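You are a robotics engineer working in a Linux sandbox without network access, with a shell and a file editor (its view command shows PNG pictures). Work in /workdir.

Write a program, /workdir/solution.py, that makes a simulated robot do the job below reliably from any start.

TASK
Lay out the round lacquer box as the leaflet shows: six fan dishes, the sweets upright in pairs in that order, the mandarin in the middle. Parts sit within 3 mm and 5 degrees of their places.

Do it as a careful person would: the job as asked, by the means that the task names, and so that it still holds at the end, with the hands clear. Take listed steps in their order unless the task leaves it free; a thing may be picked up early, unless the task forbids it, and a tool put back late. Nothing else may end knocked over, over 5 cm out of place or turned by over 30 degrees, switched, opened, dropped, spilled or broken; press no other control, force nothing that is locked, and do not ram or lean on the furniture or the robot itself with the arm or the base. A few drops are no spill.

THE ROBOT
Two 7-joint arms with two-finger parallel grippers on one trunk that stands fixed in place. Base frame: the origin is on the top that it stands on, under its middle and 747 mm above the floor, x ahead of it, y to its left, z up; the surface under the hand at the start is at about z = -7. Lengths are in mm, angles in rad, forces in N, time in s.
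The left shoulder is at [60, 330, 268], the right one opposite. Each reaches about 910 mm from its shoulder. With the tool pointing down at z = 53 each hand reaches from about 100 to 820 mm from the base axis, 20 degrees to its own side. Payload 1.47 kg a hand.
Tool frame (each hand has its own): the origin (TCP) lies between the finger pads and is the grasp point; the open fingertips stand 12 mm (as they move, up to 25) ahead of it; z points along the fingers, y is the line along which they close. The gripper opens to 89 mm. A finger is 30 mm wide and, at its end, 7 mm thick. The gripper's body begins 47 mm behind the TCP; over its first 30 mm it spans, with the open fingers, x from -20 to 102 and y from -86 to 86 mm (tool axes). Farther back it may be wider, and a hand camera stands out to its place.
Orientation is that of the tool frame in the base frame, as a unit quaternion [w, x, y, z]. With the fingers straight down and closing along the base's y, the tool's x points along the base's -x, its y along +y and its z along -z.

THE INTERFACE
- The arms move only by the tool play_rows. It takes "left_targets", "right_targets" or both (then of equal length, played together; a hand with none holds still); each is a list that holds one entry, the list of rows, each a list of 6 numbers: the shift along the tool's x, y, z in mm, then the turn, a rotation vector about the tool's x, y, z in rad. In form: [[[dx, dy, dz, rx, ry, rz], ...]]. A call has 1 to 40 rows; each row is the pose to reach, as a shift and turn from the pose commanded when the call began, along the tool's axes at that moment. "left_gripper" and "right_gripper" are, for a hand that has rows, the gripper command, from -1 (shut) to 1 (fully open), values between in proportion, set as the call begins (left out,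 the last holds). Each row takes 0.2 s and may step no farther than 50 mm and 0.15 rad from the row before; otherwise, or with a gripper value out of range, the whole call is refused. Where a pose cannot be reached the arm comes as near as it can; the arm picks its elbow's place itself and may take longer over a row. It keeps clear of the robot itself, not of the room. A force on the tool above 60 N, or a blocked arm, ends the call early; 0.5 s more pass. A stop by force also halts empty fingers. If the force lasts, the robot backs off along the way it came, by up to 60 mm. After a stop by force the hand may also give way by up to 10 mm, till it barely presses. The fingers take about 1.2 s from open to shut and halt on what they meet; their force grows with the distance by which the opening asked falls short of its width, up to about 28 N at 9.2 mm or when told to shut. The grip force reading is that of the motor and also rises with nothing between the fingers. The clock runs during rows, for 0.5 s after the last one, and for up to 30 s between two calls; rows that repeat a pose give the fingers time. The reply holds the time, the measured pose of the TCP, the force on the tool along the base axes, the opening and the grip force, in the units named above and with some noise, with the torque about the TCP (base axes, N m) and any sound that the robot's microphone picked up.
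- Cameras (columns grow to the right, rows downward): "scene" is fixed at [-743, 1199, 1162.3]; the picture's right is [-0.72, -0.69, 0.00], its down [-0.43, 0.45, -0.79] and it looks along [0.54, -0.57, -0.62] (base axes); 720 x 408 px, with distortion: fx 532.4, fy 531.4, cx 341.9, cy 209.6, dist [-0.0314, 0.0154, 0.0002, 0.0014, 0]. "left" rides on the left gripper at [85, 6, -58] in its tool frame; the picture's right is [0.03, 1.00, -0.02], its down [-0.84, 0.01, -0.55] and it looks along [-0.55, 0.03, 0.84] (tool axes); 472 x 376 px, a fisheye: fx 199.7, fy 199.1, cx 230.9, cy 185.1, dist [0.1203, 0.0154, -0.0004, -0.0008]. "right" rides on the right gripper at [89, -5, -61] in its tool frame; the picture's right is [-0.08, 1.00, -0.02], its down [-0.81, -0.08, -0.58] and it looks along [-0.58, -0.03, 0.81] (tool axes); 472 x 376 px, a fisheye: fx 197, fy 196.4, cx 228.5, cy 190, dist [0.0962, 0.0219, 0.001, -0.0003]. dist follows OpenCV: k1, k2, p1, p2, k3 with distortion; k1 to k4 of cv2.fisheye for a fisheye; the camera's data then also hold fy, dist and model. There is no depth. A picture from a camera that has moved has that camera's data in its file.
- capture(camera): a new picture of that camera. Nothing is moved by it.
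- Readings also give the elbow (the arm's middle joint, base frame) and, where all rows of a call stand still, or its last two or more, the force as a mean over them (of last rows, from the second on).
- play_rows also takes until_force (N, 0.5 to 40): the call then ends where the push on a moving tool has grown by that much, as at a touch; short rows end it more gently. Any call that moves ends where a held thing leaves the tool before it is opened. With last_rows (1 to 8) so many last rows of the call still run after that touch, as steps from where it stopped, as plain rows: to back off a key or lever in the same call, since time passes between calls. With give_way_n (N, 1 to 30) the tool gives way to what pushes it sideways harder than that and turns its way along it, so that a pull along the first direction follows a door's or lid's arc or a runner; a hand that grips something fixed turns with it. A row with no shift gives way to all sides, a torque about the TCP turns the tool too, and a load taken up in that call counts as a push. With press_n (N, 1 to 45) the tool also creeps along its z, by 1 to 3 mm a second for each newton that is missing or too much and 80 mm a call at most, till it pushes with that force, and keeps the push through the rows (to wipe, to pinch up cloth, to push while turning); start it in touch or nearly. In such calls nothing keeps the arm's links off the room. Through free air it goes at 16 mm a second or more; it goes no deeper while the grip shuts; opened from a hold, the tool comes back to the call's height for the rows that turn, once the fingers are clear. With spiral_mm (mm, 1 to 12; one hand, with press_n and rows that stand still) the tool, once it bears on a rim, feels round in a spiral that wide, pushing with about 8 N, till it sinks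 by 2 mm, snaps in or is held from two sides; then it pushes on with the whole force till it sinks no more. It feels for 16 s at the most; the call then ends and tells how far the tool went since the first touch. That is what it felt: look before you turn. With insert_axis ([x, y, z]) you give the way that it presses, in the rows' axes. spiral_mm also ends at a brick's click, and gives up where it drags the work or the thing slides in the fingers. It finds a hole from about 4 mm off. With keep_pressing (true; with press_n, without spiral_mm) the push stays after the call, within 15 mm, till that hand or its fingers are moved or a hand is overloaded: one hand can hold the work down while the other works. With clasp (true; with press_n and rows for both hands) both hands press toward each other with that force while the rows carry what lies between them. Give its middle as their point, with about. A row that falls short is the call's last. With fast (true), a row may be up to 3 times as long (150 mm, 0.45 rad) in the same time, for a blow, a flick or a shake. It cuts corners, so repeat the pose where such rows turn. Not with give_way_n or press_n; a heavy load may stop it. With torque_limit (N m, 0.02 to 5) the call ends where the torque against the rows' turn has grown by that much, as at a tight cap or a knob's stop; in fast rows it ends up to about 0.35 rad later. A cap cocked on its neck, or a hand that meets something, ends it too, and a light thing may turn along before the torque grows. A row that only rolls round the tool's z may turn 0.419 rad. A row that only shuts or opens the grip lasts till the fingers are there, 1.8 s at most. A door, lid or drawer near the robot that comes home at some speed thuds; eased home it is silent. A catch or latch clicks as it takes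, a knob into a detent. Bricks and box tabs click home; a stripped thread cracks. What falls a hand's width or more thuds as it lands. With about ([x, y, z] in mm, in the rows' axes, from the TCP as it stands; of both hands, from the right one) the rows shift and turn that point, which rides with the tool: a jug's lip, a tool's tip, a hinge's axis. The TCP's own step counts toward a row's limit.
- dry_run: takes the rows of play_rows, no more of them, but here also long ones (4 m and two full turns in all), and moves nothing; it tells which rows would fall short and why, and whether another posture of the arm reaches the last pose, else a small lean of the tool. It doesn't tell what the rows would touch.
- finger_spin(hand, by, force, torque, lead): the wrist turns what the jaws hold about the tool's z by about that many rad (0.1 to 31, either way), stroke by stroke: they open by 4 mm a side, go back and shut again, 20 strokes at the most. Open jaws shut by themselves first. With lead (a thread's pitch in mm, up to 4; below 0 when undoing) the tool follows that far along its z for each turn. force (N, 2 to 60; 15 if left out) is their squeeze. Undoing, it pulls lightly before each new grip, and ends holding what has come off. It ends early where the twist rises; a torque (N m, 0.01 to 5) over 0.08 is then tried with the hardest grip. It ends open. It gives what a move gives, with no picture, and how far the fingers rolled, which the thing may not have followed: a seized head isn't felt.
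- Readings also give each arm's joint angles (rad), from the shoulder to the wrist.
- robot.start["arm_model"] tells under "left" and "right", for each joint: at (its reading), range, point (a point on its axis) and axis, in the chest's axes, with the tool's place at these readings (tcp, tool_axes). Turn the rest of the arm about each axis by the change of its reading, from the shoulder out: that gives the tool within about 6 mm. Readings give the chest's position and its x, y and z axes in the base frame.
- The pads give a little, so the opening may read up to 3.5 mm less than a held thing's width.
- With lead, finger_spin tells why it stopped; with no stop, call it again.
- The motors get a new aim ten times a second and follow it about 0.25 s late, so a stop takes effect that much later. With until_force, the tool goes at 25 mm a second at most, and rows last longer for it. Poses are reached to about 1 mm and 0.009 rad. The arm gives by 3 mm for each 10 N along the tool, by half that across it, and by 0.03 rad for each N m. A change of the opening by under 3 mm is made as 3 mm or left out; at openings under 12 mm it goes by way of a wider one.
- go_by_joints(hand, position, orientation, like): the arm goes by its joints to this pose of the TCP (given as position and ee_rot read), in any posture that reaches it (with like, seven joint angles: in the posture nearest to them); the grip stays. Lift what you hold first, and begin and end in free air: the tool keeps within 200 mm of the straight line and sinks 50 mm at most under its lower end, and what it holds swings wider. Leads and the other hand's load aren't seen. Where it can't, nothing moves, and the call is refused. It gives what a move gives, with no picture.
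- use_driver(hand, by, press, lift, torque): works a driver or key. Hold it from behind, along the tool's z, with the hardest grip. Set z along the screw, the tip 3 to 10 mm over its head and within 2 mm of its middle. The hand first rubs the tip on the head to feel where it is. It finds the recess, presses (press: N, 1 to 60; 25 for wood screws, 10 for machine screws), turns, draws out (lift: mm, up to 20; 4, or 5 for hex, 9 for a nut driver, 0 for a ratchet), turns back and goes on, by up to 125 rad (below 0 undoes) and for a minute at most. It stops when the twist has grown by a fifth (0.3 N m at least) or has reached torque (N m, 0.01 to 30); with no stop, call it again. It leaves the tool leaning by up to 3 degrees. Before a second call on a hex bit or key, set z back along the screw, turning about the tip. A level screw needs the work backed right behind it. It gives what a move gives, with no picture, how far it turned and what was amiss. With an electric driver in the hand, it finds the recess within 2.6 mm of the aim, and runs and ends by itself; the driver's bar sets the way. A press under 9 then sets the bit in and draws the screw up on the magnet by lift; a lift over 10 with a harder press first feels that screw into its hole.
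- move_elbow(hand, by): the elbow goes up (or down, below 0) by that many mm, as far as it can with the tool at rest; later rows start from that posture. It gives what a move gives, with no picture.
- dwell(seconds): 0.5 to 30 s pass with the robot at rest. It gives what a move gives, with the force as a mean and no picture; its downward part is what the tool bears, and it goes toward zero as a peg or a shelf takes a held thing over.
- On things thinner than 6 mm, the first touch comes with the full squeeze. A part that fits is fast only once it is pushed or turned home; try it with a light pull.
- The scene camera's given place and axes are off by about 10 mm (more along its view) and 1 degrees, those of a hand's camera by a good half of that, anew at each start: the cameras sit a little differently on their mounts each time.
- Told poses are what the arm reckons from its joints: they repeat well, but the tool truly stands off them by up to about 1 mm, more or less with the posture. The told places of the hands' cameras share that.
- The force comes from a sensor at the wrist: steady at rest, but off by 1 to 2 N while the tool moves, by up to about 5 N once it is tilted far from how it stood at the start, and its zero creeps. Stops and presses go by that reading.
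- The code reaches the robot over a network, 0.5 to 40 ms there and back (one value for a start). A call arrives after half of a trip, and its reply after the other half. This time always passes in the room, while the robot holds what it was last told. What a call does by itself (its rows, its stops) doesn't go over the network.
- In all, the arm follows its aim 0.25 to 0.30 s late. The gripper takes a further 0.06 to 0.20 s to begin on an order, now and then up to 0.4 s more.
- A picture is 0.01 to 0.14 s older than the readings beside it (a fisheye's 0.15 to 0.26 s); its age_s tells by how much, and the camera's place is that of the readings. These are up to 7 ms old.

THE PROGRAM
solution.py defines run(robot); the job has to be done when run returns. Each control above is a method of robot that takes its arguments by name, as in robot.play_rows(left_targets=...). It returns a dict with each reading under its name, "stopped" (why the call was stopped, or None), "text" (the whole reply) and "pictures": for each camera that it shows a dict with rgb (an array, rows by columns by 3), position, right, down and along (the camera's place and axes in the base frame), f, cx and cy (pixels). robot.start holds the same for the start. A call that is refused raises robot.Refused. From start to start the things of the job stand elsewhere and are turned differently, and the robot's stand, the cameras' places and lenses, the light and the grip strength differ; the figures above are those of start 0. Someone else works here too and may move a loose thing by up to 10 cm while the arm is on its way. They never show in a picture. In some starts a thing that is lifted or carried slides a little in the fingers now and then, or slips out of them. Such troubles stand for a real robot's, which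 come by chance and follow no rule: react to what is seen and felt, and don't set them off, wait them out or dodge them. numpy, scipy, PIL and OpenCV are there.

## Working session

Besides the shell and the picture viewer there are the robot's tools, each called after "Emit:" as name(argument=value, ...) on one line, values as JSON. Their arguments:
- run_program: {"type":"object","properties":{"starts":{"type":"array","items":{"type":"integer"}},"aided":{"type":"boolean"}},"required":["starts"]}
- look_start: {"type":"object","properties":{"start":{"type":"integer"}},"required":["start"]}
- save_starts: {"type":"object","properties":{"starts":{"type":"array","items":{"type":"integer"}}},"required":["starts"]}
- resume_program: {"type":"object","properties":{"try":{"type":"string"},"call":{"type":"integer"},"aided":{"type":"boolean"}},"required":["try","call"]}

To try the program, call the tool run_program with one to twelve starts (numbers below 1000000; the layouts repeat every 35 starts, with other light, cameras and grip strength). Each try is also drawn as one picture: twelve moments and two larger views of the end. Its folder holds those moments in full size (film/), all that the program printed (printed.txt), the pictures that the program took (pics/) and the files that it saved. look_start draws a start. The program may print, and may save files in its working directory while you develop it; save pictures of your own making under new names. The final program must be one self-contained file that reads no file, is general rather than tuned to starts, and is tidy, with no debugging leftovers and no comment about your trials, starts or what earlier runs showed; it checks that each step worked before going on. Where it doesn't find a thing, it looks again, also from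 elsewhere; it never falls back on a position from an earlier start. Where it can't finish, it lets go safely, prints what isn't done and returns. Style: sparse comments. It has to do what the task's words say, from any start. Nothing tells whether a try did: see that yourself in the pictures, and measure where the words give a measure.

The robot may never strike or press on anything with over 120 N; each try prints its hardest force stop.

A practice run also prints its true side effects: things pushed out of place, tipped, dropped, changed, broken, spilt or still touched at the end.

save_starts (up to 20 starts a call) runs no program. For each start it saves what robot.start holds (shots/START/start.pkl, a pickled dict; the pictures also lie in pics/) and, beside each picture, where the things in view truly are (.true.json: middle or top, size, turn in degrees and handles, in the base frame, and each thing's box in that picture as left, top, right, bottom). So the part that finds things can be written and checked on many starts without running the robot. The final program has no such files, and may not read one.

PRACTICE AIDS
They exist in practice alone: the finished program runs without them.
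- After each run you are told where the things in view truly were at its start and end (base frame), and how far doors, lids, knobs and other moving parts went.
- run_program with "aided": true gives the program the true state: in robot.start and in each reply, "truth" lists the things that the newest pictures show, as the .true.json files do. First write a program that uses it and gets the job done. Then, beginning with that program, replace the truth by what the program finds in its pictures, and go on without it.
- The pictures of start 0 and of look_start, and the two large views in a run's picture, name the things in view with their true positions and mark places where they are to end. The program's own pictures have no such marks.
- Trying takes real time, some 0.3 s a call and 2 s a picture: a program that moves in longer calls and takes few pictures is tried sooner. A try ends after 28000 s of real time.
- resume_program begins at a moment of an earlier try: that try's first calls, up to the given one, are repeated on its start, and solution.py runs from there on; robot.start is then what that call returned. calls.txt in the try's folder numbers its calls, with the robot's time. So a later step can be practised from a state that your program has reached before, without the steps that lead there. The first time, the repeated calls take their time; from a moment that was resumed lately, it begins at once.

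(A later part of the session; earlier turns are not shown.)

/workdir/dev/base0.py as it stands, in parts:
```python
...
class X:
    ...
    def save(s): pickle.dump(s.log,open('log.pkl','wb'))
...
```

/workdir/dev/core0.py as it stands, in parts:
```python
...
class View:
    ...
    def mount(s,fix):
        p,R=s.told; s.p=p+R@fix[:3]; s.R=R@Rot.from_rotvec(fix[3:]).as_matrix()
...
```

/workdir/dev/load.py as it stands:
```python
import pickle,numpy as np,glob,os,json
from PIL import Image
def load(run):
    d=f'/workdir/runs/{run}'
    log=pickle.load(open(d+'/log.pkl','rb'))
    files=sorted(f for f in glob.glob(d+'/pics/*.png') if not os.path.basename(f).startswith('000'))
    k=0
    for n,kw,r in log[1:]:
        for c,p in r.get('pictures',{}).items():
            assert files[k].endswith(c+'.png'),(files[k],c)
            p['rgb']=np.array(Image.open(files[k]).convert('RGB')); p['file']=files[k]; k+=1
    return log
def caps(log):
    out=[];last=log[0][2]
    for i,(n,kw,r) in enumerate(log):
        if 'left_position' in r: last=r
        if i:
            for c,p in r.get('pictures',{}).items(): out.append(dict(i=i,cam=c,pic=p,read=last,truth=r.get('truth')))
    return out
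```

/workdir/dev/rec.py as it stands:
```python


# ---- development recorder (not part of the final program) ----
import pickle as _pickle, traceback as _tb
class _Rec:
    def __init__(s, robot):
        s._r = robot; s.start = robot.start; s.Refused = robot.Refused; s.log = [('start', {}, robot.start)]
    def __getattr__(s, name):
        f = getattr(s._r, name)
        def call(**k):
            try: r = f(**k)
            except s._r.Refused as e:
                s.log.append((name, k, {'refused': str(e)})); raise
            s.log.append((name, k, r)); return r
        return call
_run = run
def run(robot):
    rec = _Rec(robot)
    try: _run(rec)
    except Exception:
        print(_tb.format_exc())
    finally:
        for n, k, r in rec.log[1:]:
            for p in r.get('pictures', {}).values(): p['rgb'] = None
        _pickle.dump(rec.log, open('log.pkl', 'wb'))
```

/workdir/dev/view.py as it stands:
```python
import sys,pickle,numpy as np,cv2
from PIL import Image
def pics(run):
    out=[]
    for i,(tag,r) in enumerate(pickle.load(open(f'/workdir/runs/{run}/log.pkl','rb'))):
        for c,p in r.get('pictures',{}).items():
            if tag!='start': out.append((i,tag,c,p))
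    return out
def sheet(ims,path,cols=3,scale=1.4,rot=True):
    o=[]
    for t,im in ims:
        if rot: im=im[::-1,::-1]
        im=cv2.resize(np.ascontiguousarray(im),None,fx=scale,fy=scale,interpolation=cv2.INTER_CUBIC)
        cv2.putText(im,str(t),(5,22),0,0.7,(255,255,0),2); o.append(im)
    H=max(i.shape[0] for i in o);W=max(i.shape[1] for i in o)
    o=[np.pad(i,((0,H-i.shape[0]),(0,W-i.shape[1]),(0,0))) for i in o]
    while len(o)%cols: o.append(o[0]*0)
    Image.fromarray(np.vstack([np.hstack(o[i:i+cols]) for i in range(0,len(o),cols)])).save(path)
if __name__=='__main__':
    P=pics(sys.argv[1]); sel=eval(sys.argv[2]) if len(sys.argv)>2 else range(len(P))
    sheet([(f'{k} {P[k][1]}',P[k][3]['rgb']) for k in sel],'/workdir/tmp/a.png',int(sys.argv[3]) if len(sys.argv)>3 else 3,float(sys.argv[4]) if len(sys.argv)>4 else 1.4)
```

```bash
cd /workdir; cat > dev/exp2.py <<'E'
import numpy as np, pickle, time
from scipy.spatial.transform import Rotation as Rot
np.set_printoptions(precision=2,suppress=True,linewidth=170)
def frame(yaw,tilt): return Rot.from_euler('ZY',[yaw,np.pi+tilt]).as_matrix()
class Hand:
    def __init__(s,robot,name):
        s.r=robot; s.n=name; s.side=1 if name=='left' else -1; s.base=np.array([60.,330*s.side]); s.read(robot.start); s.sync()
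    def sync(s): s.ap,s.aR=s.p.copy(),s.R.copy()
    def read(s,r):
        q=r[s.n+'_ee_rot']; s.p=np.array(r[s.n+'_position']); s.R=Rot.from_quat([*q[1:],q[0]]).as_matrix(); s.q=np.array(r[s.n+'_joint angles']); s.last=r
    def az(s,p): return np.arctan2(p[...,1]-s.base[1],p[...,0]-s.base[0])
    def pose(s):
        yaw=np.arctan2(-s.aR[0,1],s.aR[1,1]); g=np.pi+s.side*s.q[6]
        rho=(yaw-s.az(s.ap)-g+np.pi)%(2*np.pi)-np.pi+g
        return np.r_[s.ap,rho,np.arctan2(s.aR[2,0],-s.aR[2,2])]
    def Rof(s,P): return frame(s.az(P)+P[3],P[4])
    def line(s,a,P):
        def pol(P): return np.r_[np.hypot(*(P[:2]-s.base)),s.az(P),P[2:]]
        def cart(Q): return np.r_[s.base+Q[0]*np.array([np.cos(Q[1]),np.sin(Q[1])]),Q[2:]]
        A,B=pol(a),pol(np.array(P,float))
        n=int(max(abs(B[1]-A[1])*max(A[0],B[0])+np.hypot(B[0]-A[0],B[2]-A[2]),1)/40+0.99); n=max(n,int((abs(B[1]-A[1]+B[3]-A[3])+abs(B[4]-A[4]))/0.13+0.99),1)
        return [cart(A+(B-A)*(i+1)/n) for i in range(n)]
    def rows(s,part): return {s.n+'_targets':[[[float(v) for v in np.r_[s.aR.T@(Q[:3]-s.ap),Rot.from_matrix(s.aR.T@s.Rof(Q)).as_rotvec()]] for Q in part]]}
    def play(s,path,**k):
        while path:
            part,path=path[:38],path[38:]
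            r=s.r.play_rows(**s.rows(part),**k); s.read(r)
            s.ap,s.aR=part[-1][:3].copy(),s.Rof(part[-1])
            if r['stopped'] or np.linalg.norm(s.ap-s.p)>3: s.sync(); return r
        return r
    def go(s,P,hold=1,**k):
        p=s.line(s.pose(),P); return s.play(p+[p[-1]]*hold,**k)
    def polar(s,r,az,z,rho,tilt): return np.r_[s.base+r*np.array([np.cos(az),np.sin(az)]),z,rho,tilt]
    def err(s): return np.r_[s.p-s.ap,Rot.from_matrix(s.R@s.aR.T).as_rotvec()*1e3]
    def reset(s):
        az=s.az(s.p); t=time.time(); c=s.last['clock']; q0=s.q
        rho=s.pose()[3]; q=Rot.from_matrix(s.aR).as_quat()
        r=s.r.go_by_joints(hand=s.n,position=[float(v) for v in s.ap],orientation=[float(v) for v in(q[3],*q[:3])],like=[float(v) for v in(-az,-0.4,0,2.2,0,1.2,s.side*(rho-np.pi))]); s.read(r)
        print('reset',q0,'->',s.q,'dt',round(r['clock']-c,1),round(time.time()-t,1),s.err(),r['stopped'])
def run(robot):
    L,R=H=[Hand(robot,n) for n in('left','right')]
    for h in H:
        a=h.pose(); a[2]=320; h.go(a); h.go(h.polar(400,1.1*h.side,320,np.pi,0.25)); h.reset()
    h=R
    h.go(h.polar(330,0.3,150,np.pi,0)); h.reset(); E=[h.err()]
    for d in([0,0,0],[0,0,0],[.5,0,0],[0,.5,0],[0,0,-5],[0,0,-5],[0,0,-20],[0,0,-20],[0,0,20],[0,0,-20],[3,0,0],[-3,0,0],[0,0,0]):
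        a=h.pose(); a[:3]+=d; h.go(a,0); print(d,h.err())
    out=[]
    for z in(20,):
      for r in(100,115,130,150,180):
        for tilt in(0,.2,.35,.5,.65):
            line=''
            for rho in np.linspace(0.2,2*np.pi-0.2,17):
                p=h.line(h.pose(),h.polar(330,0.3,120,rho,tilt)); p=p[2::3]+[p[-1],h.polar(r,0.3,80,rho,tilt),h.polar(r,0.3,z,rho,tilt)]
                d=robot.dry_run(**h.rows(p)); ok='every row' in d['text']; out.append(('own',r,tilt,rho,d['text']))
                line+='#' if ok else '.'
            print('own',r,tilt,line)
    for r in(690,720,750):
        for tilt in(0,.35,.65):
            line=''
            for rho in np.linspace(0.2,2*np.pi-0.2,17):
                p=h.line(h.pose(),h.polar(330,0.3,120,rho,tilt)); p=p[2::3]+[p[-1],h.polar(r,0.3,80,rho,tilt),h.polar(r,0.3,20,rho,tilt)]
                d=robot.dry_run(**h.rows(p)); ok='every row' in d['text']; out.append(('far',r,tilt,rho,d['text']))
                line+='#' if ok else '.'
            print('far',r,tilt,line)
    for r in(100,120,140):
        for tilt in(0,.35):
            line=''
            for rho in np.linspace(0.2,2*np.pi-0.2,17):
                t=L.polar(r,-0.3,20,rho,tilt)
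                p=h.line(h.pose(),np.r_[330,100,120,rho,tilt]); p=p[2::3]+[p[-1],t+[0,0,60,0,0],t]
                d=robot.dry_run(**h.rows(p)); ok='every row' in d['text']; out.append(('other',r,tilt,rho,d['text']))
                line+='#' if ok else '.'
            print('other',r,tilt,line)
    pickle.dump(out,open('dry.pkl','wb'))
    L.go(L.polar(330,1.8,250,np.pi,0.3)); robot.capture(camera='left')
E
cat dev/exp2.py dev/rec.py > solution.py
```

```text
(no output)
```

Emit:
run_program(starts=[0])

```text
start 0: the program ran to its end; ended at 44 s after 703 calls; force stops 0; side effects: none; picture: runs/012_start0/film.png
truly, at the start (base frame, mm): round lacquer box middle [345.0, 169.0, 4.0], turned -86.0 degrees; fan dish middle [201.0, 371.0, 5.0], turned 47.0 degrees; fan dish middle [167.0, 509.0, 5.0], turned -104.0 degrees; fan dish middle [321.0, 399.0, 5.0], turned -73.0 degrees; fan dish middle [307.0, 550.0, 5.0], turned -100.0 degrees; fan dish middle [436.0, 427.0, 5.0], turned -96.0 degrees; fan dish middle [550.0, 570.0, 5.0], turned -18.0 degrees; sesame ball middle [300.0, -17.0, 12.0], turned -140.0 degrees; green tea ball middle [146.0, -31.0, 12.0], turned 80.0 degrees; green tea ball middle [192.0, -21.0, 12.0], turned -65.0 degrees; cocoa cookie middle [132.0, -139.0, 7.0], turned -103.0 degrees; cocoa cookie middle [251.0, -41.0, 7.0], turned 94.0 degrees; rose coconut ball middle [293.0, -165.0, 12.0], turned 4.0 degrees; rose coconut ball middle [325.0, -93.0, 12.0], turned -21.0 degrees; almond cookie middle [244.0, -151.0, 7.0], turned -132.0 degrees; almond cookie middle [220.0, -108.0, 7.0], turned -129.0 degrees
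truly, at the end (base frame, mm): round lacquer box middle [345.0, 169.0, 4.0], turned -86.0 degrees; fan dish middle [201.0, 371.0, 5.0], turned 47.0 degrees; fan dish middle [167.0, 509.0, 5.0], turned -104.0 degrees; fan dish middle [321.0, 399.0, 5.0], turned -73.0 degrees; fan dish middle [307.0, 550.0, 5.0], turned -100.0 degrees; fan dish middle [436.0, 427.0, 5.0], turned -96.0 degrees; fan dish middle [550.0, 570.0, 5.0], turned -18.0 degrees; sesame ball middle [300.0, -17.0, 12.0], turned -140.0 degrees; sesame ball middle [110.0, -96.0, 12.0], turned 158.0 degrees; green tea ball middle [146.0, -31.0, 12.0], turned 80.0 degrees; green tea ball middle [192.0, -21.0, 12.0], turned -65.0 degrees; cocoa cookie middle [132.0, -139.0, 7.0], turned -103.0 degrees; cocoa cookie middle [251.0, -41.0, 7.0], turned 94.0 degrees; rose coconut ball middle [293.0, -165.0, 12.0], turned 4.0 degrees; rose coconut ball middle [325.0, -93.0, 12.0], turned -21.0 degrees; almond cookie middle [244.0, -151.0, 7.0], turned -132.0 degrees
reset [-1.02 -0.47 -0.07  2.3  -0.04  1.06  0.03] -> [-1.02 -0.47 -0.07  2.3  -0.04  1.06  0.03] dt 0.7 0.8 [ 0.26 -0.08 -0.4  -2.16 -0.62 -1.37] None
reset [-0.6  -0.52 -0.41  2.3  -0.26  1.09  0.22] -> [ 0.19 -0.91 -0.87  2.24 -0.8   1.39  0.66] dt 1.6 1.1 [-0.14 -0.02 -0.5  -1.97 -0.71 -3.34] None
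reset [ 1.18 -0.55 -0.86  2.62 -0.5   0.97  0.41] -> [ 0.05 -0.38  0.25  2.64  0.12  0.87 -0.09] dt 2.0 1.4 [-0.06  0.08 -0.2  -1.98 -0.3  -2.91] None
[0, 0, 0] [-0.06  0.08  0.2  -3.95 -0.6  -0.93]
[0, 0, 0] [-0.06  0.08  0.2  -3.95 -0.6  -0.93]
[0.5, 0, 0] [-0.56  0.08  0.2  -3.95 -0.6  -0.49]
[0, 0.5, 0] [ 0.14  0.68  0.1  -3.95 -0.6  -1.93]
[0, 0, -5] [-0.06  0.38 -0.6  -3.95 -0.6  -3.91]
[0, 0, -5] [-0.06  0.38 -0.1  -4.25  1.38 -1.93]
[0, 0, -20] [-0.26 -0.22 -0.1  -2.28  1.68 -1.93]
[0, 0, -20] [-0.76  0.38 -0.4  -4.25  1.38 -1.93]
[0, 0, 20] [-0.46 -0.42 -0.5  -1.98 -0.3  -3.91]
[0, 0, -20] [ 0.04  0.48  0.4  -3.95 -0.6  -1.93]
[3, 0, 0] [ 0.14 -0.12  0.2  -3.95 -0.59  0.73]
[-3, 0, 0] [ 0.34  0.18  0.2  -3.95 -0.6  -1.93]
[0, 0, 0] [ 0.44  0.18  0.2  -3.95 -0.6  -1.93]
own 100 0 .................
own 100 0.2 .................
own 100 0.35 .................
own 100 0.5 .................
own 100 0.65 .................
own 115 0 .................
own 115 0.2 .................
own 115 0.35 .................
own 115 0.5 .................
own 115 0.65 #...............#
own 130 0 .................
own 130 0.2 .................
own 130 0.35 ...............#.
own 130 0.5 ##.............##
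own 130 0.65 ##.............##
own 150 0 .................
own 150 0.2 ..............##.
own 150 0.35 ####..........###
own 150 0.5 ####.........####
own 150 0.65 ####.........####
own 180 0 .........########
own 180 0.2 ####........#####
own 180 0.35 #####.......#####
own 180 0.5 #####.......#####
own 180 0.65 #####.......#####
far 690 0 #################
far 690 0.35 ...###########...
far 690 0.65 ....#########....
far 720 0 #################
far 720 0.35 ....#########....
far 720 0.65 ....#########....
far 750 0 .................
far 750 0.35 .....#######.....
far 750 0.65 .....#######.....
other 100 0 .................
other 100 0.35 .................
other 120 0 .................
other 120 0.35 .................
other 140 0 .................
other 140 0.35 .........##......
```

```bash
cd /workdir; python - <<'E'
import pickle,re,collections
D=pickle.load(open('runs/012_start0/dry.pkl','rb'))
seen=set()
for k,r,t,rho,txt in D:
    if 'every row' in txt: continue
    key=(k,re.sub(r'[-\d.]+','N',txt))
    if key in seen: continue
    seen.add(key); print(k,r,t,round(rho,1),txt[:420].replace('\n',' | '))
print()
def code(txt):
    if 'every row' in txt: return '#'
    c='a' if 'another posture' in txt and 'no other' not in txt else '.'
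    return c
E
```

```text
own 100 0 0.2 right hand would fall short: row 9, 10 (row 9: the arm would meet the robot's body; short by 98.0 mm and 0.0 rad; no clear posture reaches the last pose from here)
own 100 0 0.9 right hand would fall short: row 7, 8 (row 7: joint 2, 4, 7 at its end (1 is at the shoulder); short by 49.0 mm and 0.017 rad; no clear posture reaches the last pose from here)
own 100 0 2.0 right hand would fall short: row 5, 6 (row 5: joint 2, 4 at its end (1 is at the shoulder); short by 49.0 mm and 0.0 rad; no clear posture reaches the last pose from here)
own 100 0 2.8 right hand would fall short: row 3, 4 (row 3: joint 2, 4 at its end (1 is at the shoulder); short by 49.0 mm and 0.0 rad; no clear posture reaches the last pose from here; it does with the tool turned by [0.035, 0.524, 0.0] rad about the base axes)
own 100 0.2 0.9 right hand would fall short: row 8, 9 (row 8: joint 4 at its end (1 is at the shoulder); short by 34.0 mm and 0.0 rad; no clear posture reaches the last pose from here)
own 100 0.35 0.2 right hand would fall short: row 10, 11 (row 10: the arm would meet the robot's body; short by 41.0 mm and 0.0 rad; no clear posture reaches the last pose from here; it does with the tool turned by [-0.244, 0.454, 0.0] rad about the base axes)
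own 115 0.2 3.1 right hand would fall short: row 2, 3 (row 2: joint 4 at its end (1 is at the shoulder); short by 94.0 mm and 0.0 rad; no clear posture reaches the last pose from here; it does with the tool turned by [-0.454, 0.244, -0.07] rad about the base axes)
own 115 0.65 0.6 right hand would fall short: row 11 (row 11: the arm would meet the robot's body; short by 56.0 mm and 0.0 rad; another posture of the arm reaches the last pose)
own 115 0.65 5.7 right hand would fall short: row 10, 11 (row 10: the arm would meet the robot's body; short by 7.0 mm and 0.0 rad; another posture of the arm reaches the last pose)
own 130 0 0.9 right hand would fall short: row 7, 8 (row 7: joint 2, 4, 7 at its end (1 is at the shoulder); short by 22.0 mm and 0.0 rad; no clear posture reaches the last pose from here; it does with the tool turned by [-0.244, 0.087, 0.0] rad about the base axes)
own 130 0 2.4 right hand would fall short: row 4, 5 (row 4: joint 2, 4 at its end (1 is at the shoulder); short by 22.0 mm and 0.0 rad; another posture of the arm reaches the last pose)
own 130 0.2 0.9 right hand would fall short: row 9 (row 9: joint 4, 7 at its end (1 is at the shoulder); short by 57.0 mm and 0.0 rad; another posture of the arm reaches the last pose)
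own 130 0.35 0.6 right hand would fall short: row 10 (row 10: the arm would meet the robot's body; short by 60.0 mm and 0.0 rad; no clear posture reaches the last pose from here; it does with the tool turned by [-0.192, 0.175, 0.0] rad about the base axes)
own 150 0 0.9 right hand would fall short: row 7, 8 (row 7: joint 2, 4, 7 at its end (1 is at the shoulder); short by 4.0 mm and 0.0 rad; another posture of the arm reaches the last pose)
own 150 0.2 2.4 right hand would fall short: row 4, 5 (row 4: joint 4 at its end (1 is at the shoulder); short by 42.0 mm and 0.0 rad; another posture of the arm reaches the last pose)
far 690 0.35 0.2 right hand would fall short: row 10, 11 (row 10: the arm is stretched; short by 58.0 mm and 0.0 rad; no clear posture reaches the last pose from here; it does with the tool turned by [0.244, -0.454, 0.0] rad about the base axes)
far 690 0.65 0.2 right hand would fall short: row 11, 12 (row 11: the arm is stretched; short by 132.0 mm and 0.0 rad; no clear posture reaches the last pose from here)
other 100 0 0.2 right hand would fall short: row 8, 9 (row 8: the arm would meet the other arm; short by 85.0 mm and 0.14 rad; no clear posture reaches the last pose from here)
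other 100 0 0.9 right hand would fall short: row 6, 7 (row 6: the arm would meet the other arm; short by 85.0 mm and 0.14 rad; no clear posture reaches the last pose from here; it does with the tool turned by [0.367, 0.367, 0.0] rad about the base axes)
other 100 0 5.7 right hand would fall short: row 10, 11 (row 10: the arm would meet the robot's body; short by 192.0 mm and 0.297 rad; no clear posture reaches the last pose from here)
other 140 0 5.7 right hand would fall short: row 10, 11 (row 10: the arm would meet the robot's body; short by 152.0 mm and 0.227 rad; no clear posture reaches the last pose from here; it does with the tool turned by [0.0, 0.524, 0.0] rad about the base axes)
other 140 0.35 4.2 right hand would fall short: row 8 (row 8: the arm would meet the robot's body; short by 42.0 mm and 0.0 rad; no clear posture reaches the last pose from here; it does with the tool turned by [-0.192, 0.157, 0.087] rad about the base axes)
other 140 0.35 5.3 right hand would fall short: row 10, 11 (row 10: the arm would meet the other arm; short by 27.0 mm and 0.681 rad; another posture of the arm reaches the last pose)
other 140 0.35 5.7 right hand would fall short: row 11, 12 (row 11: the arm would meet the robot's body; short by 142.0 mm and 0.209 rad; another posture of the arm reaches the last pose)
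```

```bash
cd /workdir; cat > src/a_shapes.py <<'E'
"""Lay out the lacquer box: six fan dishes, the sweets in pairs, the mandarin in the middle."""
from dataclasses import dataclass, replace
from functools import cached_property

import cv2
import numpy as np
from scipy import ndimage, optimize
from scipy.spatial.transform import Rotation

# Sizes of the set in mm, for a box of radius 120. They are scaled by the box as measured.
BOX_RADIUS, BOX_FLOOR, BOX_HEIGHT, DIVIDER_HEIGHT = 120.0, 8.0, 19.0, 16.0
RING_BEAD, RIM_BEAD, BEAD_HEIGHT = 47.7, 117.8, 19.7
DISH_INNER, DISH_OUTER, DISH_SIDE, DISH_WALL = 52.8, 111.5, 2.6, 3.8
DISH_MIDDLE, DISH_HEIGHT, DISH_FLOOR = 82.15, 22.3, 4.0
TRAY_FLOOR, TRAY_HEIGHT = 4.5, 13.0

# The leaflet: one pair to a dish, anticlockwise from the dish on the right.
SWEETS = ("sesame ball", "green tea ball", "cocoa cookie", "rose coconut ball", "almond cookie", "taro swirl puff")
PAIR_RADIUS, PAIR_ANGLE = 85.0, np.radians(13)
SIXTH = np.pi / 3
UP = np.array([0.0, 0.0, 1.0])


@dataclass(frozen=True)
class Round:
    radius: float
    height: float
    waist: float
    grip_height: float
    squeeze: float
    flat_top: bool = False


BALL = Round(15.0, 27.0, 12.0, 12.0, 6.5)
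COOKIE = Round(16.0, 17.0, 8.5, 14.0, 7.0, flat_top=True)
MANDARIN = Round(26.5, 47.0, 23.0, 22.0, 4.0)


@dataclass(eq=False)
class Thing:
    """A part of the set. `at` is the middle of its foot; a dish's `yaw` points at its long wall."""
    kind: str
    at: np.ndarray
    yaw: float = 0.0
    place: tuple = None

    @property
    def shape(self):
        return MANDARIN if self.kind == "mandarin" else COOKIE if "cookie" in self.kind else BALL


class Trouble(Exception):
    """A step did not work out."""


def unit(angle):
    angle = np.asarray(angle, float)
    return np.stack([np.cos(angle), np.sin(angle), np.zeros_like(angle)], -1)


def turned(points, angle):
    x, y, z = np.moveaxis(np.asarray(points, float), -1, 0)
    c, s = np.cos(angle), np.sin(angle)
    return np.stack(np.broadcast_arrays(c * x - s * y, s * x + c * y, z), -1)


def bearing(offset):
    return np.arctan2(offset[..., 1], offset[..., 0])


def span(offset):
    return np.hypot(offset[..., 0], offset[..., 1])


def wrapped(angle, period=2 * np.pi):
    return (angle + period / 2) % period - period / 2


def normalised(vectors):
    return vectors / (np.linalg.norm(vectors, axis=-1, keepdims=True) + 1e-12)


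def lattice(*axes):
    return np.stack(np.meshgrid(*axes, indexing="ij"), -1).astype(float)


def dish_distance(points, scale):
    """Signed level distance from a dish's outer faces, for points in its own frame."""
    x, y = points[..., 0] / scale + DISH_MIDDLE, np.abs(points[..., 1]) / scale
    radius = np.hypot(x, y)
    side = y * np.cos(SIXTH / 2) - x * np.sin(SIXTH / 2) + DISH_SIDE
    return scale * np.maximum(np.maximum(radius - DISH_OUTER, DISH_INNER - radius), side)


def dish_rim(scale):
    """Points along the middle of the top of a dish's walls, with their outward normals."""
    half = DISH_WALL / 2
    points, normals = [], []
    for radius, sign, count in ((DISH_OUTER - half, 1, 32), (DISH_INNER + half, -1, 14)):
        end = SIXTH / 2 - (DISH_SIDE + half + 3) / radius
        out = unit(np.linspace(-end, end, count))
        points.append(radius * out)
        normals.append(sign * out)
    for sign in (1, -1):
        out = unit(sign * (SIXTH / 2 + np.pi / 2))
        along = np.linspace(DISH_INNER + 5, DISH_OUTER - 5, 20)[:, None]
        points.append(along * unit(sign * SIXTH / 2) - (DISH_SIDE + half) * out)
        normals.append(np.tile(out, (20, 1)))
    return scale * (np.concatenate(points) + [-DISH_MIDDLE, 0, DISH_HEIGHT]), np.concatenate(normals)


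def tip_ahead(opening):
    """How far the fingertips stand ahead of the TCP; the fingers swing on 55 mm links."""
    return np.sqrt(55.0 ** 2 - (opening / 2 - 8.95) ** 2) - 30.0


def gripper_parts(opening):
    """The gripper as convex clouds of points in the tool frame: the two pads, then all else."""
    tip, half = tip_ahead(opening), opening / 2
    pads, rest = [], []
    for side in (1, -1):
        mirror = [1, side, 1]
        pad = lattice(np.linspace(-15, 15, 11), [half, half + 6.8], tip - np.array([0, 3, 6, 9, 13, 18, 25, 40]))
        rib = lattice([-9, 0, 9], [half + 12], tip - np.array([10, 14, 20, 30, 40]))
        wrist = lattice([-17, 17], [half - 2, half + 22], [tip - 40])
        knuckle = lattice([-20, 20], [15, 62 + 0.27 * opening], [-50, -75])
        pads.append(np.concatenate([pad.reshape(-1, 3), rib.reshape(-1, 3)]) * mirror)
        rest.append(np.concatenate([wrist.reshape(-1, 3), knuckle.reshape(-1, 3)]) * mirror)
    rest.append(lattice([-20, 10, 40], np.linspace(-62, 62, 7), [-47, -77]).reshape(-1, 3))
    return pads + rest


E
cat > src/b_view.py <<'E'
class View:
    """A picture from a hand's fisheye camera, with the camera's place corrected for its mount."""

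    def __init__(self, picture, hand):
        self.hand, self.opening = hand, hand.opening
        self.rgb = picture["rgb"].astype(np.float32)
        self.focal = np.array([picture["f"], picture["fy"]])
        self.centre = np.array([picture["cx"], picture["cy"]])
        self.lens = np.r_[np.asarray(picture["dist"], float)[::-1], 1]
        self.told = camera_place(picture)
        self.tool_axes = self.told[1] @ hand.mount[1].T
        self.tool = self.told[0] - self.tool_axes @ hand.mount[0]
        self.correct(hand.mount_error)

    def correct(self, error):
        position, axes = self.told
        self.position = position + axes @ error[:3]
        self.axes = axes @ Rotation.from_rotvec(error[3:]).as_matrix()
        self.__dict__.pop("unhidden", None)

    def pixels(self, points):
        local = (points - self.position) @ self.axes
        across = span(local) + 1e-9
        angle = np.minimum(np.arctan2(across, local[..., 2]), 1.7)
        stretch = angle * np.polyval(self.lens, angle ** 2) / across
        return local[..., :2] * stretch[..., None] * self.focal + self.centre

    def sample(self, image, points):
        pixels = self.pixels(points).astype(np.float32)
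        flat = np.resize(pixels, (pixels.size // 2048 + 1, 1024, 2))
        values = cv2.remap(image, flat, None, cv2.INTER_LINEAR).reshape(-1, *image.shape[2:])
        return values[:pixels.size // 2].reshape(pixels.shape[:-1] + image.shape[2:])

    def sees(self, points):
        return self.sample(self.unhidden, points) > 0.99

    def steepness(self, points):
        """Cosine of the angle between the vertical and the line of sight."""
        return normalised(self.position - points)[..., 2]

    @cached_property
    def unhidden(self):
        hidden = np.ones(self.rgb.shape[:2], np.uint8)
        cv2.circle(hidden, np.round(self.centre).astype(int), 228, 0, -1)
        for part in gripper_parts(self.opening):
            pixels = self.pixels(self.tool + part @ self.tool_axes.T)
            cv2.fillConvexPoly(hidden, cv2.convexHull(np.round(pixels).astype(np.int32)), 1)
        return 1 - cv2.dilate(hidden, np.ones((5, 5), np.uint8), borderValue=1).astype(np.float32)

    @cached_property
    def chroma(self):
        level = np.log(cv2.GaussianBlur(self.rgb, (0, 0), 0.8) + 10)
        return np.dstack([level[..., 0] - level[..., 1], level[..., 2] - level[..., 1], level[..., 1]])


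def camera_place(picture):
    u, _, v = np.linalg.svd(np.array([picture["right"], picture["down"], picture["along"]], float).T)
    return np.array(picture["position"], float), u @ v


E
cat > dev/off.py <<'E'
# offline harness: loads src modules and builds Views from logs
import sys,glob,pickle,types; sys.path.insert(0,'/workdir/dev')
from load import *
from PIL import Image
for _f in sorted(glob.glob('/workdir/src/*.py')): exec(compile(open(_f).read(),_f,'exec'),globals())
np.set_printoptions(precision=2,suppress=True,linewidth=190)
def fakehand(start,name):
    q=start[name+'_ee_rot']; R=Rotation.from_quat([*q[1:],q[0]]).as_matrix(); p,A=camera_place(start['pictures'][name])
    return types.SimpleNamespace(name=name,mount=(R.T@(p-start[name+'_position']),R.T@A),mount_error=np.zeros(6),opening=88.7,base=np.array([60,330 if name=='left' else -330,0.]),white=np.zeros(2))
def views(run,cal=None):
    L=load(run); H={n:fakehand(L[0][2],n) for n in('left','right')}; V=[]
    if cal:
        for n in H: H[n].mount_error=np.array(cal.get(n,np.zeros(6)))
    for c in caps(L):
        if c['cam']=='scene': continue
        h=H[c['cam']]; h.opening=c['read'][c['cam']+'_width']; v=View(c['pic'],h); v.truth=c['truth']; v.i=c['i']; v.read=c['read']; V.append(v)
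    return L,H,V
def tile(ims,path='/workdir/tmp/b.png',cols=4,scale=1):
    ims=[np.ascontiguousarray(np.clip(i if i.ndim==3 else np.dstack([i]*3),0,255).astype(np.uint8)) for i in ims]
    if scale!=1: ims=[cv2.resize(i,None,fx=scale,fy=scale,interpolation=cv2.INTER_AREA if scale<1 else cv2.INTER_CUBIC) for i in ims]
    Hh=max(i.shape[0] for i in ims);W=max(i.shape[1] for i in ims)
    ims=[np.pad(i,((0,Hh-i.shape[0]),(0,W-i.shape[1]),(0,0))) for i in ims]
    while len(ims)%cols: ims.append(ims[0]*0)
    Image.fromarray(np.vstack([np.hstack(ims[i:i+cols]) for i in range(0,len(ims),cols)])).save(path)
def cal011(s):
    c=pickle.load(open('/workdir/tmp/cal.pkl','rb')); return {n:c[s,n][:6] for n in('left','right') if (s,n) in c}
E
cat > tmp/m.py <<'E'
exec(open('/workdir/dev/off.py').read())
ims=[]
def show(v):
    im=(v.rgb/255)**0.6*255; e=cv2.Canny((v.unhidden*255).astype(np.uint8),50,100)>0; im[e]=(0,255,0); ims.append(im[::-1,::-1])
for s in(0,9,15):
    L,H,V=views(f'011_start{s}',cal011(s)); show([v for v in V if v.hand.name=='right'][3])
from view import pics
L0=pickle.load(open('/workdir/runs/008_start0/log.pkl','rb')); print([(t,r.get('right_width'),r.get('left_width'),list(r.get('pictures',{}))) for t,r in L0][:30])
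for run in('007_start0','009_start0'):
  L0=pickle.load(open(f'/workdir/runs/{run}/log.pkl','rb')); H={n:fakehand(L0[0][1],n) for n in('left','right')}; seen=set()
  for t,r in L0:
    if 'left_width' in r: last=r
    if t!='start':
        for c,p in r.get('pictures',{}).items():
            if c=='scene': continue
            h=H[c]; h.mount_error=cal011(0)[c]; h.opening=last[c+'_width']; k=round(h.opening/15)
            if k not in seen and k<5 and len(ims)<8: seen.add(k); show(View(p,h))
tile(ims,cols=4)
E
python tmp/m.py | cut -c1-300
```

```text
[('start', 88.7, 88.7, ['scene', 'right', 'left']), ('go', 88.7, 88.7, []), ('go', 88.7, 88.7, []), ('go', 88.7, 31.6, []), ('go', 88.7, 31.6, []), ('far', 88.7, 31.6, []), ('far', None, None, ['right']), ('go', 89.6, 31.6, []), ('front', None, None, ['right']), ('go', 88.7, 0.0, []), ('shut', None,
```

View /workdir/tmp/b.png

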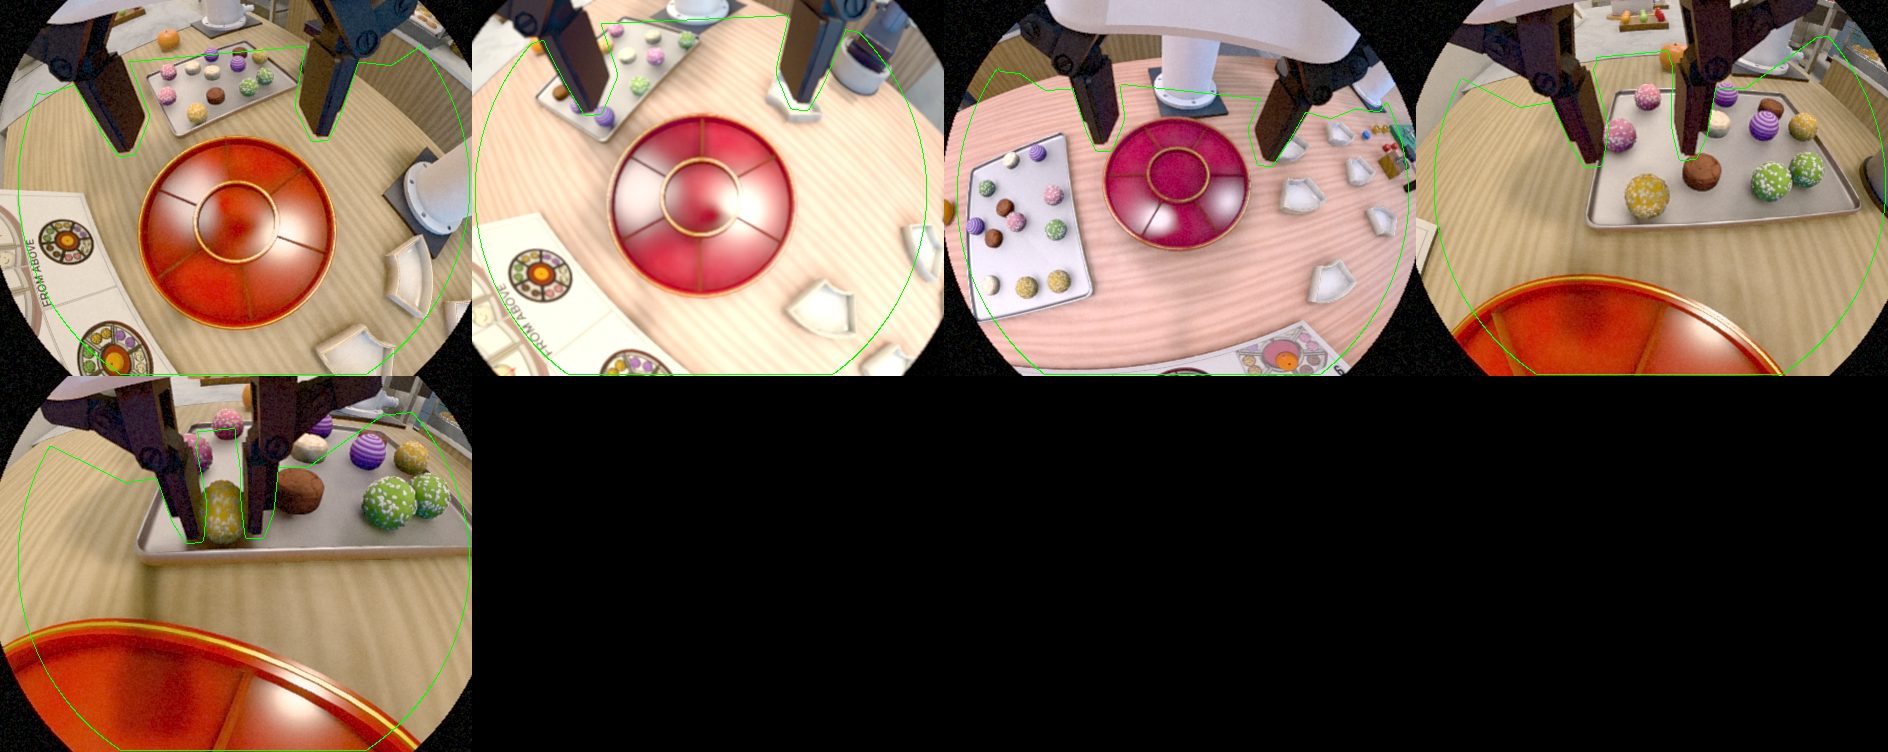

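```bash
cd /workdir; python - <<'E'
s=open('src/a_shapes.py').read()
s=s.replace("""        wrist = lattice([-17, 17], [half - 2, half + 22], [tip - 40])
        knuckle = lattice([-20, 20], [15, 62 + 0.27 * opening], [-50, -75])
""","""        wrist = lattice([-17, 17], [half - 2, half + 22], [tip - 40])
        knuckle = lattice([-17, 17], [15, 62], [-65, -80])
""").replace("lattice([-20, 10, 40], np.linspace(-62, 62, 7), [-47, -77])","lattice([-20, 22], np.linspace(-55, 55, 7), [-47, -77])")
open('src/a_shapes.py','w').write(s)
E
cat > src/c_fit.py <<'E'
@dataclass
class Box:
    """`at` is the middle of its foot, `yaw` the direction of the first dish's place."""
    at: np.ndarray
    yaw: float
    scale: float

    def dish_place(self, index):
        yaw = self.yaw + index * SIXTH
        return Thing("dish", self.at + self.scale * (DISH_MIDDLE * unit(yaw) + BOX_FLOOR * UP), yaw, (index,))

    def sweet_place(self, index, side):
        yaw = self.yaw + index * SIXTH + side * PAIR_ANGLE
        at = self.at + self.scale * (PAIR_RADIUS * unit(yaw) + (BOX_FLOOR + DISH_FLOOR) * UP)
        return Thing(SWEETS[index], at, yaw, (index, side))

    def middle_place(self):
        return Thing("mandarin", self.at + self.scale * BOX_FLOOR * UP, 0.0, ())


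STEP = 0.25


def profiles(view, points, normals, length):
    """The colours along each normal, and whether nothing of the gripper is in the way."""
    steps = np.arange(-round(length / STEP), round(length / STEP) + 1) * STEP
    line = points[:, None] + steps[:, None] * normals[:, None]
    colours = ndimage.gaussian_filter1d(view.sample(view.rgb, line), 1.5, axis=1)
    return colours, view.sees(line[:, ::4]).all(1)


def peaks(response):
    index = response[:, 1:-1].argmax(1) + 1
    before, top, after = (response[np.arange(len(response)), index + k] for k in (-1, 0, 1))
    shift = np.clip((before - after) / (2 * np.minimum(before + after - 2 * top, -1e-6)), -1, 1)
    return (index + shift - response.shape[1] // 2) * STEP, np.where(top >= np.maximum(before, after), top, 0)


def trace_line(view, points, normals, reach, tint, flank=2.5, contrast=5.0):
    """Where along each normal a thin line lies that is stronger in `tint` than both its sides."""
    colours, seen = profiles(view, points, normals, reach + flank)
    level, k = (colours * np.reshape(tint, (-1, 1, 3))).sum(2), round(flank / STEP)
    left, middle, right = level[:, :-2 * k], level[:, k:-k], level[:, 2 * k:]
    shift, strength = peaks(middle - (left + right) / 4 - np.maximum(left, right) / 2)
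    return shift, seen & (strength > contrast)


def fit_outline(views, outline, trace, start, spread, reaches):
    """Fit `outline(values, view)` to what `trace` finds across it.

    Returns the values and the share of the points in view that agree with them.
    """
    values, spread = np.array(start, float), np.array(spread, float)
    for reach in reaches:
        marks = []
        for view in views:
            points, normals, tangents = outline(values, view)
            shift, found = trace(view, points, normals, reach)
            planes = normalised(np.cross(points + shift[:, None] * normals - view.position, tangents))
            marks.append((found, planes[found] @ view.axes, view.sees(points).sum()))

        def misses(trial):
            parts = []
            for view, (found, planes, _) in zip(views, marks):
                rays = normalised(outline(trial, view)[0][found] - view.position) @ view.axes
                parts.append(view.focal[0] * (rays * planes).sum(1))
            return np.concatenate(parts + [0.5 * (trial - start) / spread])

        result = optimize.least_squares(misses, values, loss="cauchy", f_scale=0.25 * reach, x_scale=spread,
                                        ftol=1e-5, max_nfev=25)
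        values = result.x
    agree = np.abs(result.fun[:-len(values)]) < 1.0
    return values, agree.sum() / max(sum(mark[2] for mark in marks), 30)


BOX_CIRCLE = unit(np.linspace(0, 2 * np.pi, 72, endpoint=False))
DIVIDER_RADII = np.linspace(58, 106, 10)
GOLD, BROWN = np.array([0.0, 1.0, 0.0]), np.array([-0.3, 1.0, -1.0])


def box_outline(box):
    out = np.repeat(unit(box.yaw + (np.arange(6) + 0.5) * SIXTH), len(DIVIDER_RADII), 0)
    dividers = np.tile(DIVIDER_RADII, 6)[:, None] * out + (BOX_FLOOR + DIVIDER_HEIGHT) / 2 * UP
    beads = [radius * BOX_CIRCLE + BEAD_HEIGHT * UP for radius in (RING_BEAD, RIM_BEAD)]
    normals = np.concatenate([BOX_CIRCLE, BOX_CIRCLE, np.cross(UP, out)])
    return box.at + box.scale * np.concatenate(beads + [dividers]), normals, np.cross(UP, normals)


def trace_box(view, points, normals, reach):
    beads = 2 * len(BOX_CIRCLE)
    on_beads = trace_line(view, points[:beads], normals[:beads], reach, GOLD)
    on_dividers = trace_line(view, points[beads:], normals[beads:], reach, BROWN, flank=3.5, contrast=3.0)
    return tuple(np.concatenate(pair) for pair in zip(on_beads, on_dividers))


def table_grid(low, high, step, height):
    return lattice(np.arange(low[0], high[0], step), np.arange(low[1], high[1], step), [height])[:, :, 0]


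def disc(radius):
    steps = np.arange(-np.ceil(radius), np.ceil(radius) + 1)
    kernel = np.clip(radius + 0.5 - span(lattice(steps, steps)), 0, 1)
    return (kernel / kernel.sum()).astype(np.float32)


def find_box(views, table):
    """The reddest patch of the box's size on the table, or None."""
    grid = table_grid((0, -800), (650, 800), 5, table + BOX_FLOOR)
    red, weight = np.zeros((2,) + grid.shape[:2], np.float32)
    for view in views:
        chroma = view.sample(view.chroma, grid)
        trust = view.sees(grid) * view.steepness(grid) ** 4
        red += trust * (chroma[..., 0] > 0.75)
        weight += trust
    red /= weight + 1e-3
    score = 2 * cv2.filter2D(red, -1, disc(23)) - cv2.filter2D(red, -1, disc(30))
    best = np.unravel_index(score.argmax(), score.shape)
    return np.r_[grid[best][:2], table] if score[best] > 0.6 else None


def divider_yaw(views, box):
    angles = np.radians(np.arange(360.0))
    points = box.at + box.scale * (DIVIDER_RADII[:, None, None] * unit(angles) + DIVIDER_HEIGHT * 0.75 * UP)
    votes = np.zeros(60)
    for view in views:
        level = view.sample(view.rgb, points) @ BROWN
        line = level - np.maximum(np.roll(level, 3, 1), np.roll(level, -3, 1))
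        votes += (np.clip(line, 0, 15) * view.sees(points)).sum(0).reshape(6, 60).sum(0)
    return angles[ndimage.gaussian_filter1d(votes, 1, mode="wrap").argmax()] - SIXTH / 2


def calibrate(hand, views, box, height_spread):
    """Fit the error of the camera's mount together with the box, seen with the wrist rolled."""
    def outline(values, view):
        view.correct(values[:6])
        return box_outline(Box(values[6:9], *values[9:]))

    values = np.r_[hand.mount_error, box.at, box.yaw, box.scale]
    spread = np.r_[[6.0] * 3, [0.01] * 3, 10, 10, height_spread, 0.1, 0.05]
    values[9] = divider_yaw(views, box)
    rough, _ = fit_outline(views, outline, trace_box, values, spread, (16, 12, 8, 4))
    values[9] = divider_yaw(views, Box(rough[6:9], *rough[9:]))
    values, share = fit_outline(views, outline, trace_box, np.r_[rough[:8], values[8:10], rough[10]], spread, (6, 3, 2, 2))
    return values[:6], Box(values[6:9], *values[9:]), share


E
cat > tmp/c.py <<'E'
exec(open('/workdir/dev/off.py').read())
import time
out={}
for s in (0,1,7,9,15,19):
    L,H,V=views(f'011_start{s}'); b=[t for t in L[0][2]['truth'] if 'box' in t['name']][0]; sc=b['size'][0]/240
    for n in H:
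        W=[v for v in V if v.hand.name==n]
        at=find_box(W[:3],-5); o=f'{s} {n} find {None if at is None else at[:2]-b["centre"][:2]}'
        if len(W)>4:
          for hs in(8,0.3):
            t=time.time()
            for v in W: v.correct(np.zeros(6))
            if hs<1: at[2]=b['foot_top_z'][0]
            e,B,share=calibrate(H[n],W[3:],Box(at,0,1.0),hs)
            o+=f"\n    e {e[:3]} {np.degrees(e[3:])} d {B.at-[*b['centre'][:2],b['foot_top_z'][0]]} yaw {np.degrees(wrapped(B.yaw-np.radians(b['yaw']),SIXTH)):.2f} s {B.scale/sc:.3f} share {share:.2f} t {time.time()-t:.1f}"
            if hs>1: out[s,n]=np.r_[e,B.at,B.yaw,B.scale]
        print(o)
pickle.dump(out,open('/workdir/tmp/cal2.pkl','wb'))
E
python tmp/c.py
```

```text
0 left find [-10.   1.]
    e [ 0.93 -1.77 -9.73] [-0.01 -0.09 -0.22] d [-0.43 -0.17  0.5 ] yaw 0.30 s 0.995 share 0.87 t 0.4
    e [ 0.93 -1.78 -9.72] [-0.01 -0.09 -0.22] d [-0.43 -0.18  0.46] yaw 0.31 s 0.995 share 0.87 t 0.4
0 right find [20. 16.]
    e [-0.07 -2.8  12.89] [-0.24  0.04 -0.16] d [ 0.03 -0.22 -1.06] yaw 0.39 s 0.999 share 0.86 t 0.4
    e [-0.08 -2.81 12.91] [-0.24  0.04 -0.17] d [ 0.04 -0.22 -1.05] yaw 0.40 s 0.998 share 0.86 t 0.4
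1 left find [-22. -21.]
    e [-5.54  2.36  5.2 ] [ 0.35 -0.09  0.05] d [-0.12 -0.83 -1.06] yaw -0.17 s 1.009 share 0.86 t 0.4
    e [-5.54  2.36  5.22] [ 0.35 -0.08  0.03] d [-0.12 -0.83 -1.04] yaw -0.16 s 1.009 share 0.86 t 0.4
1 right find [-17.  -6.]
    e [-1.78  7.73  4.53] [0.78 0.   0.42] d [-0.19  0.09 -0.98] yaw -0.46 s 1.004 share 0.86 t 0.2
    e [-1.75  7.7   4.48] [ 0.77 -0.    0.43] d [-0.2   0.08 -0.93] yaw -0.47 s 1.004 share 0.86 t 0.2
7 left find [-6. -5.]
    e [-6.92  0.7  -7.09] [ 0.09 -0.8   0.38] d [0.06 0.5  0.06] yaw -0.03 s 1.003 share 0.87 t 0.4
    e [-6.92  0.7  -7.08] [ 0.09 -0.8   0.36] d [0.06 0.5  0.05] yaw -0.01 s 1.003 share 0.87 t 0.3
7 right find [-6. 15.]
    e [ 3.33  5.23 -0.64] [-0.05  0.99  0.59] d [-0.26  1.38 -0.47] yaw -0.70 s 1.008 share 0.88 t 0.4
    e [ 3.33  5.24 -0.64] [-0.04  0.99  0.59] d [-0.26  1.38 -0.44] yaw -0.70 s 1.008 share 0.88 t 0.4
9 left find [-8. -6.]
    e [-3.89 -1.89  4.2 ] [ 0.37 -0.04 -0.21] d [-0.51 -0.83  0.27] yaw -0.27 s 0.991 share 0.81 t 0.4
    e [-3.89 -1.92  4.26] [ 0.37 -0.04 -0.14] d [-0.52 -0.84  0.23] yaw -0.34 s 0.991 share 0.81 t 0.4
9 right find [2. 4.]
    e [ 2.26 -5.31  6.39] [-1.39 -0.17 -0.29] d [-0.24 -0.6   0.49] yaw 0.63 s 0.995 share 0.77 t 0.4
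    e [ 2.27 -5.32  6.39] [-1.4  -0.17 -0.29] d [-0.24 -0.6   0.44] yaw 0.63 s 0.995 share 0.77 t 0.4
15 left find [-4.  5.]
15 right find [1. 5.]
    e [ 3.61  3.24 -0.44] [-0.14 -0.1   0.9 ] d [-1.19  1.5   0.95] yaw -0.88 s 1.010 share 0.88 t 0.2
    e [3.48 3.14 1.01] [-0.08 -0.08  1.04] d [-0.78  1.53  0.58] yaw -1.01 s 1.005 share 0.87 t 0.2
19 left find [-2. -3.]
    e [-7.51  0.   -5.02] [0.41 0.28 0.18] d [-0.01  0.17 -1.26] yaw -0.40 s 1.007 share 0.83 t 0.3
    e [-7.51  0.02 -5.03] [0.41 0.28 0.19] d [-0.01  0.17 -1.25] yaw -0.41 s 1.007 share 0.83 t 0.3
19 right find [-2.  7.]
    e [ 7.08 -0.87 -7.54] [-0.28  0.61 -0.52] d [ 0.44  0.38 -0.51] yaw 0.65 s 0.999 share 0.81 t 0.4
    e [ 7.09 -0.87 -7.55] [-0.28  0.6  -0.48] d [ 0.44  0.38 -0.48] yaw 0.61 s 0.999 share 0.81 t 0.3
```

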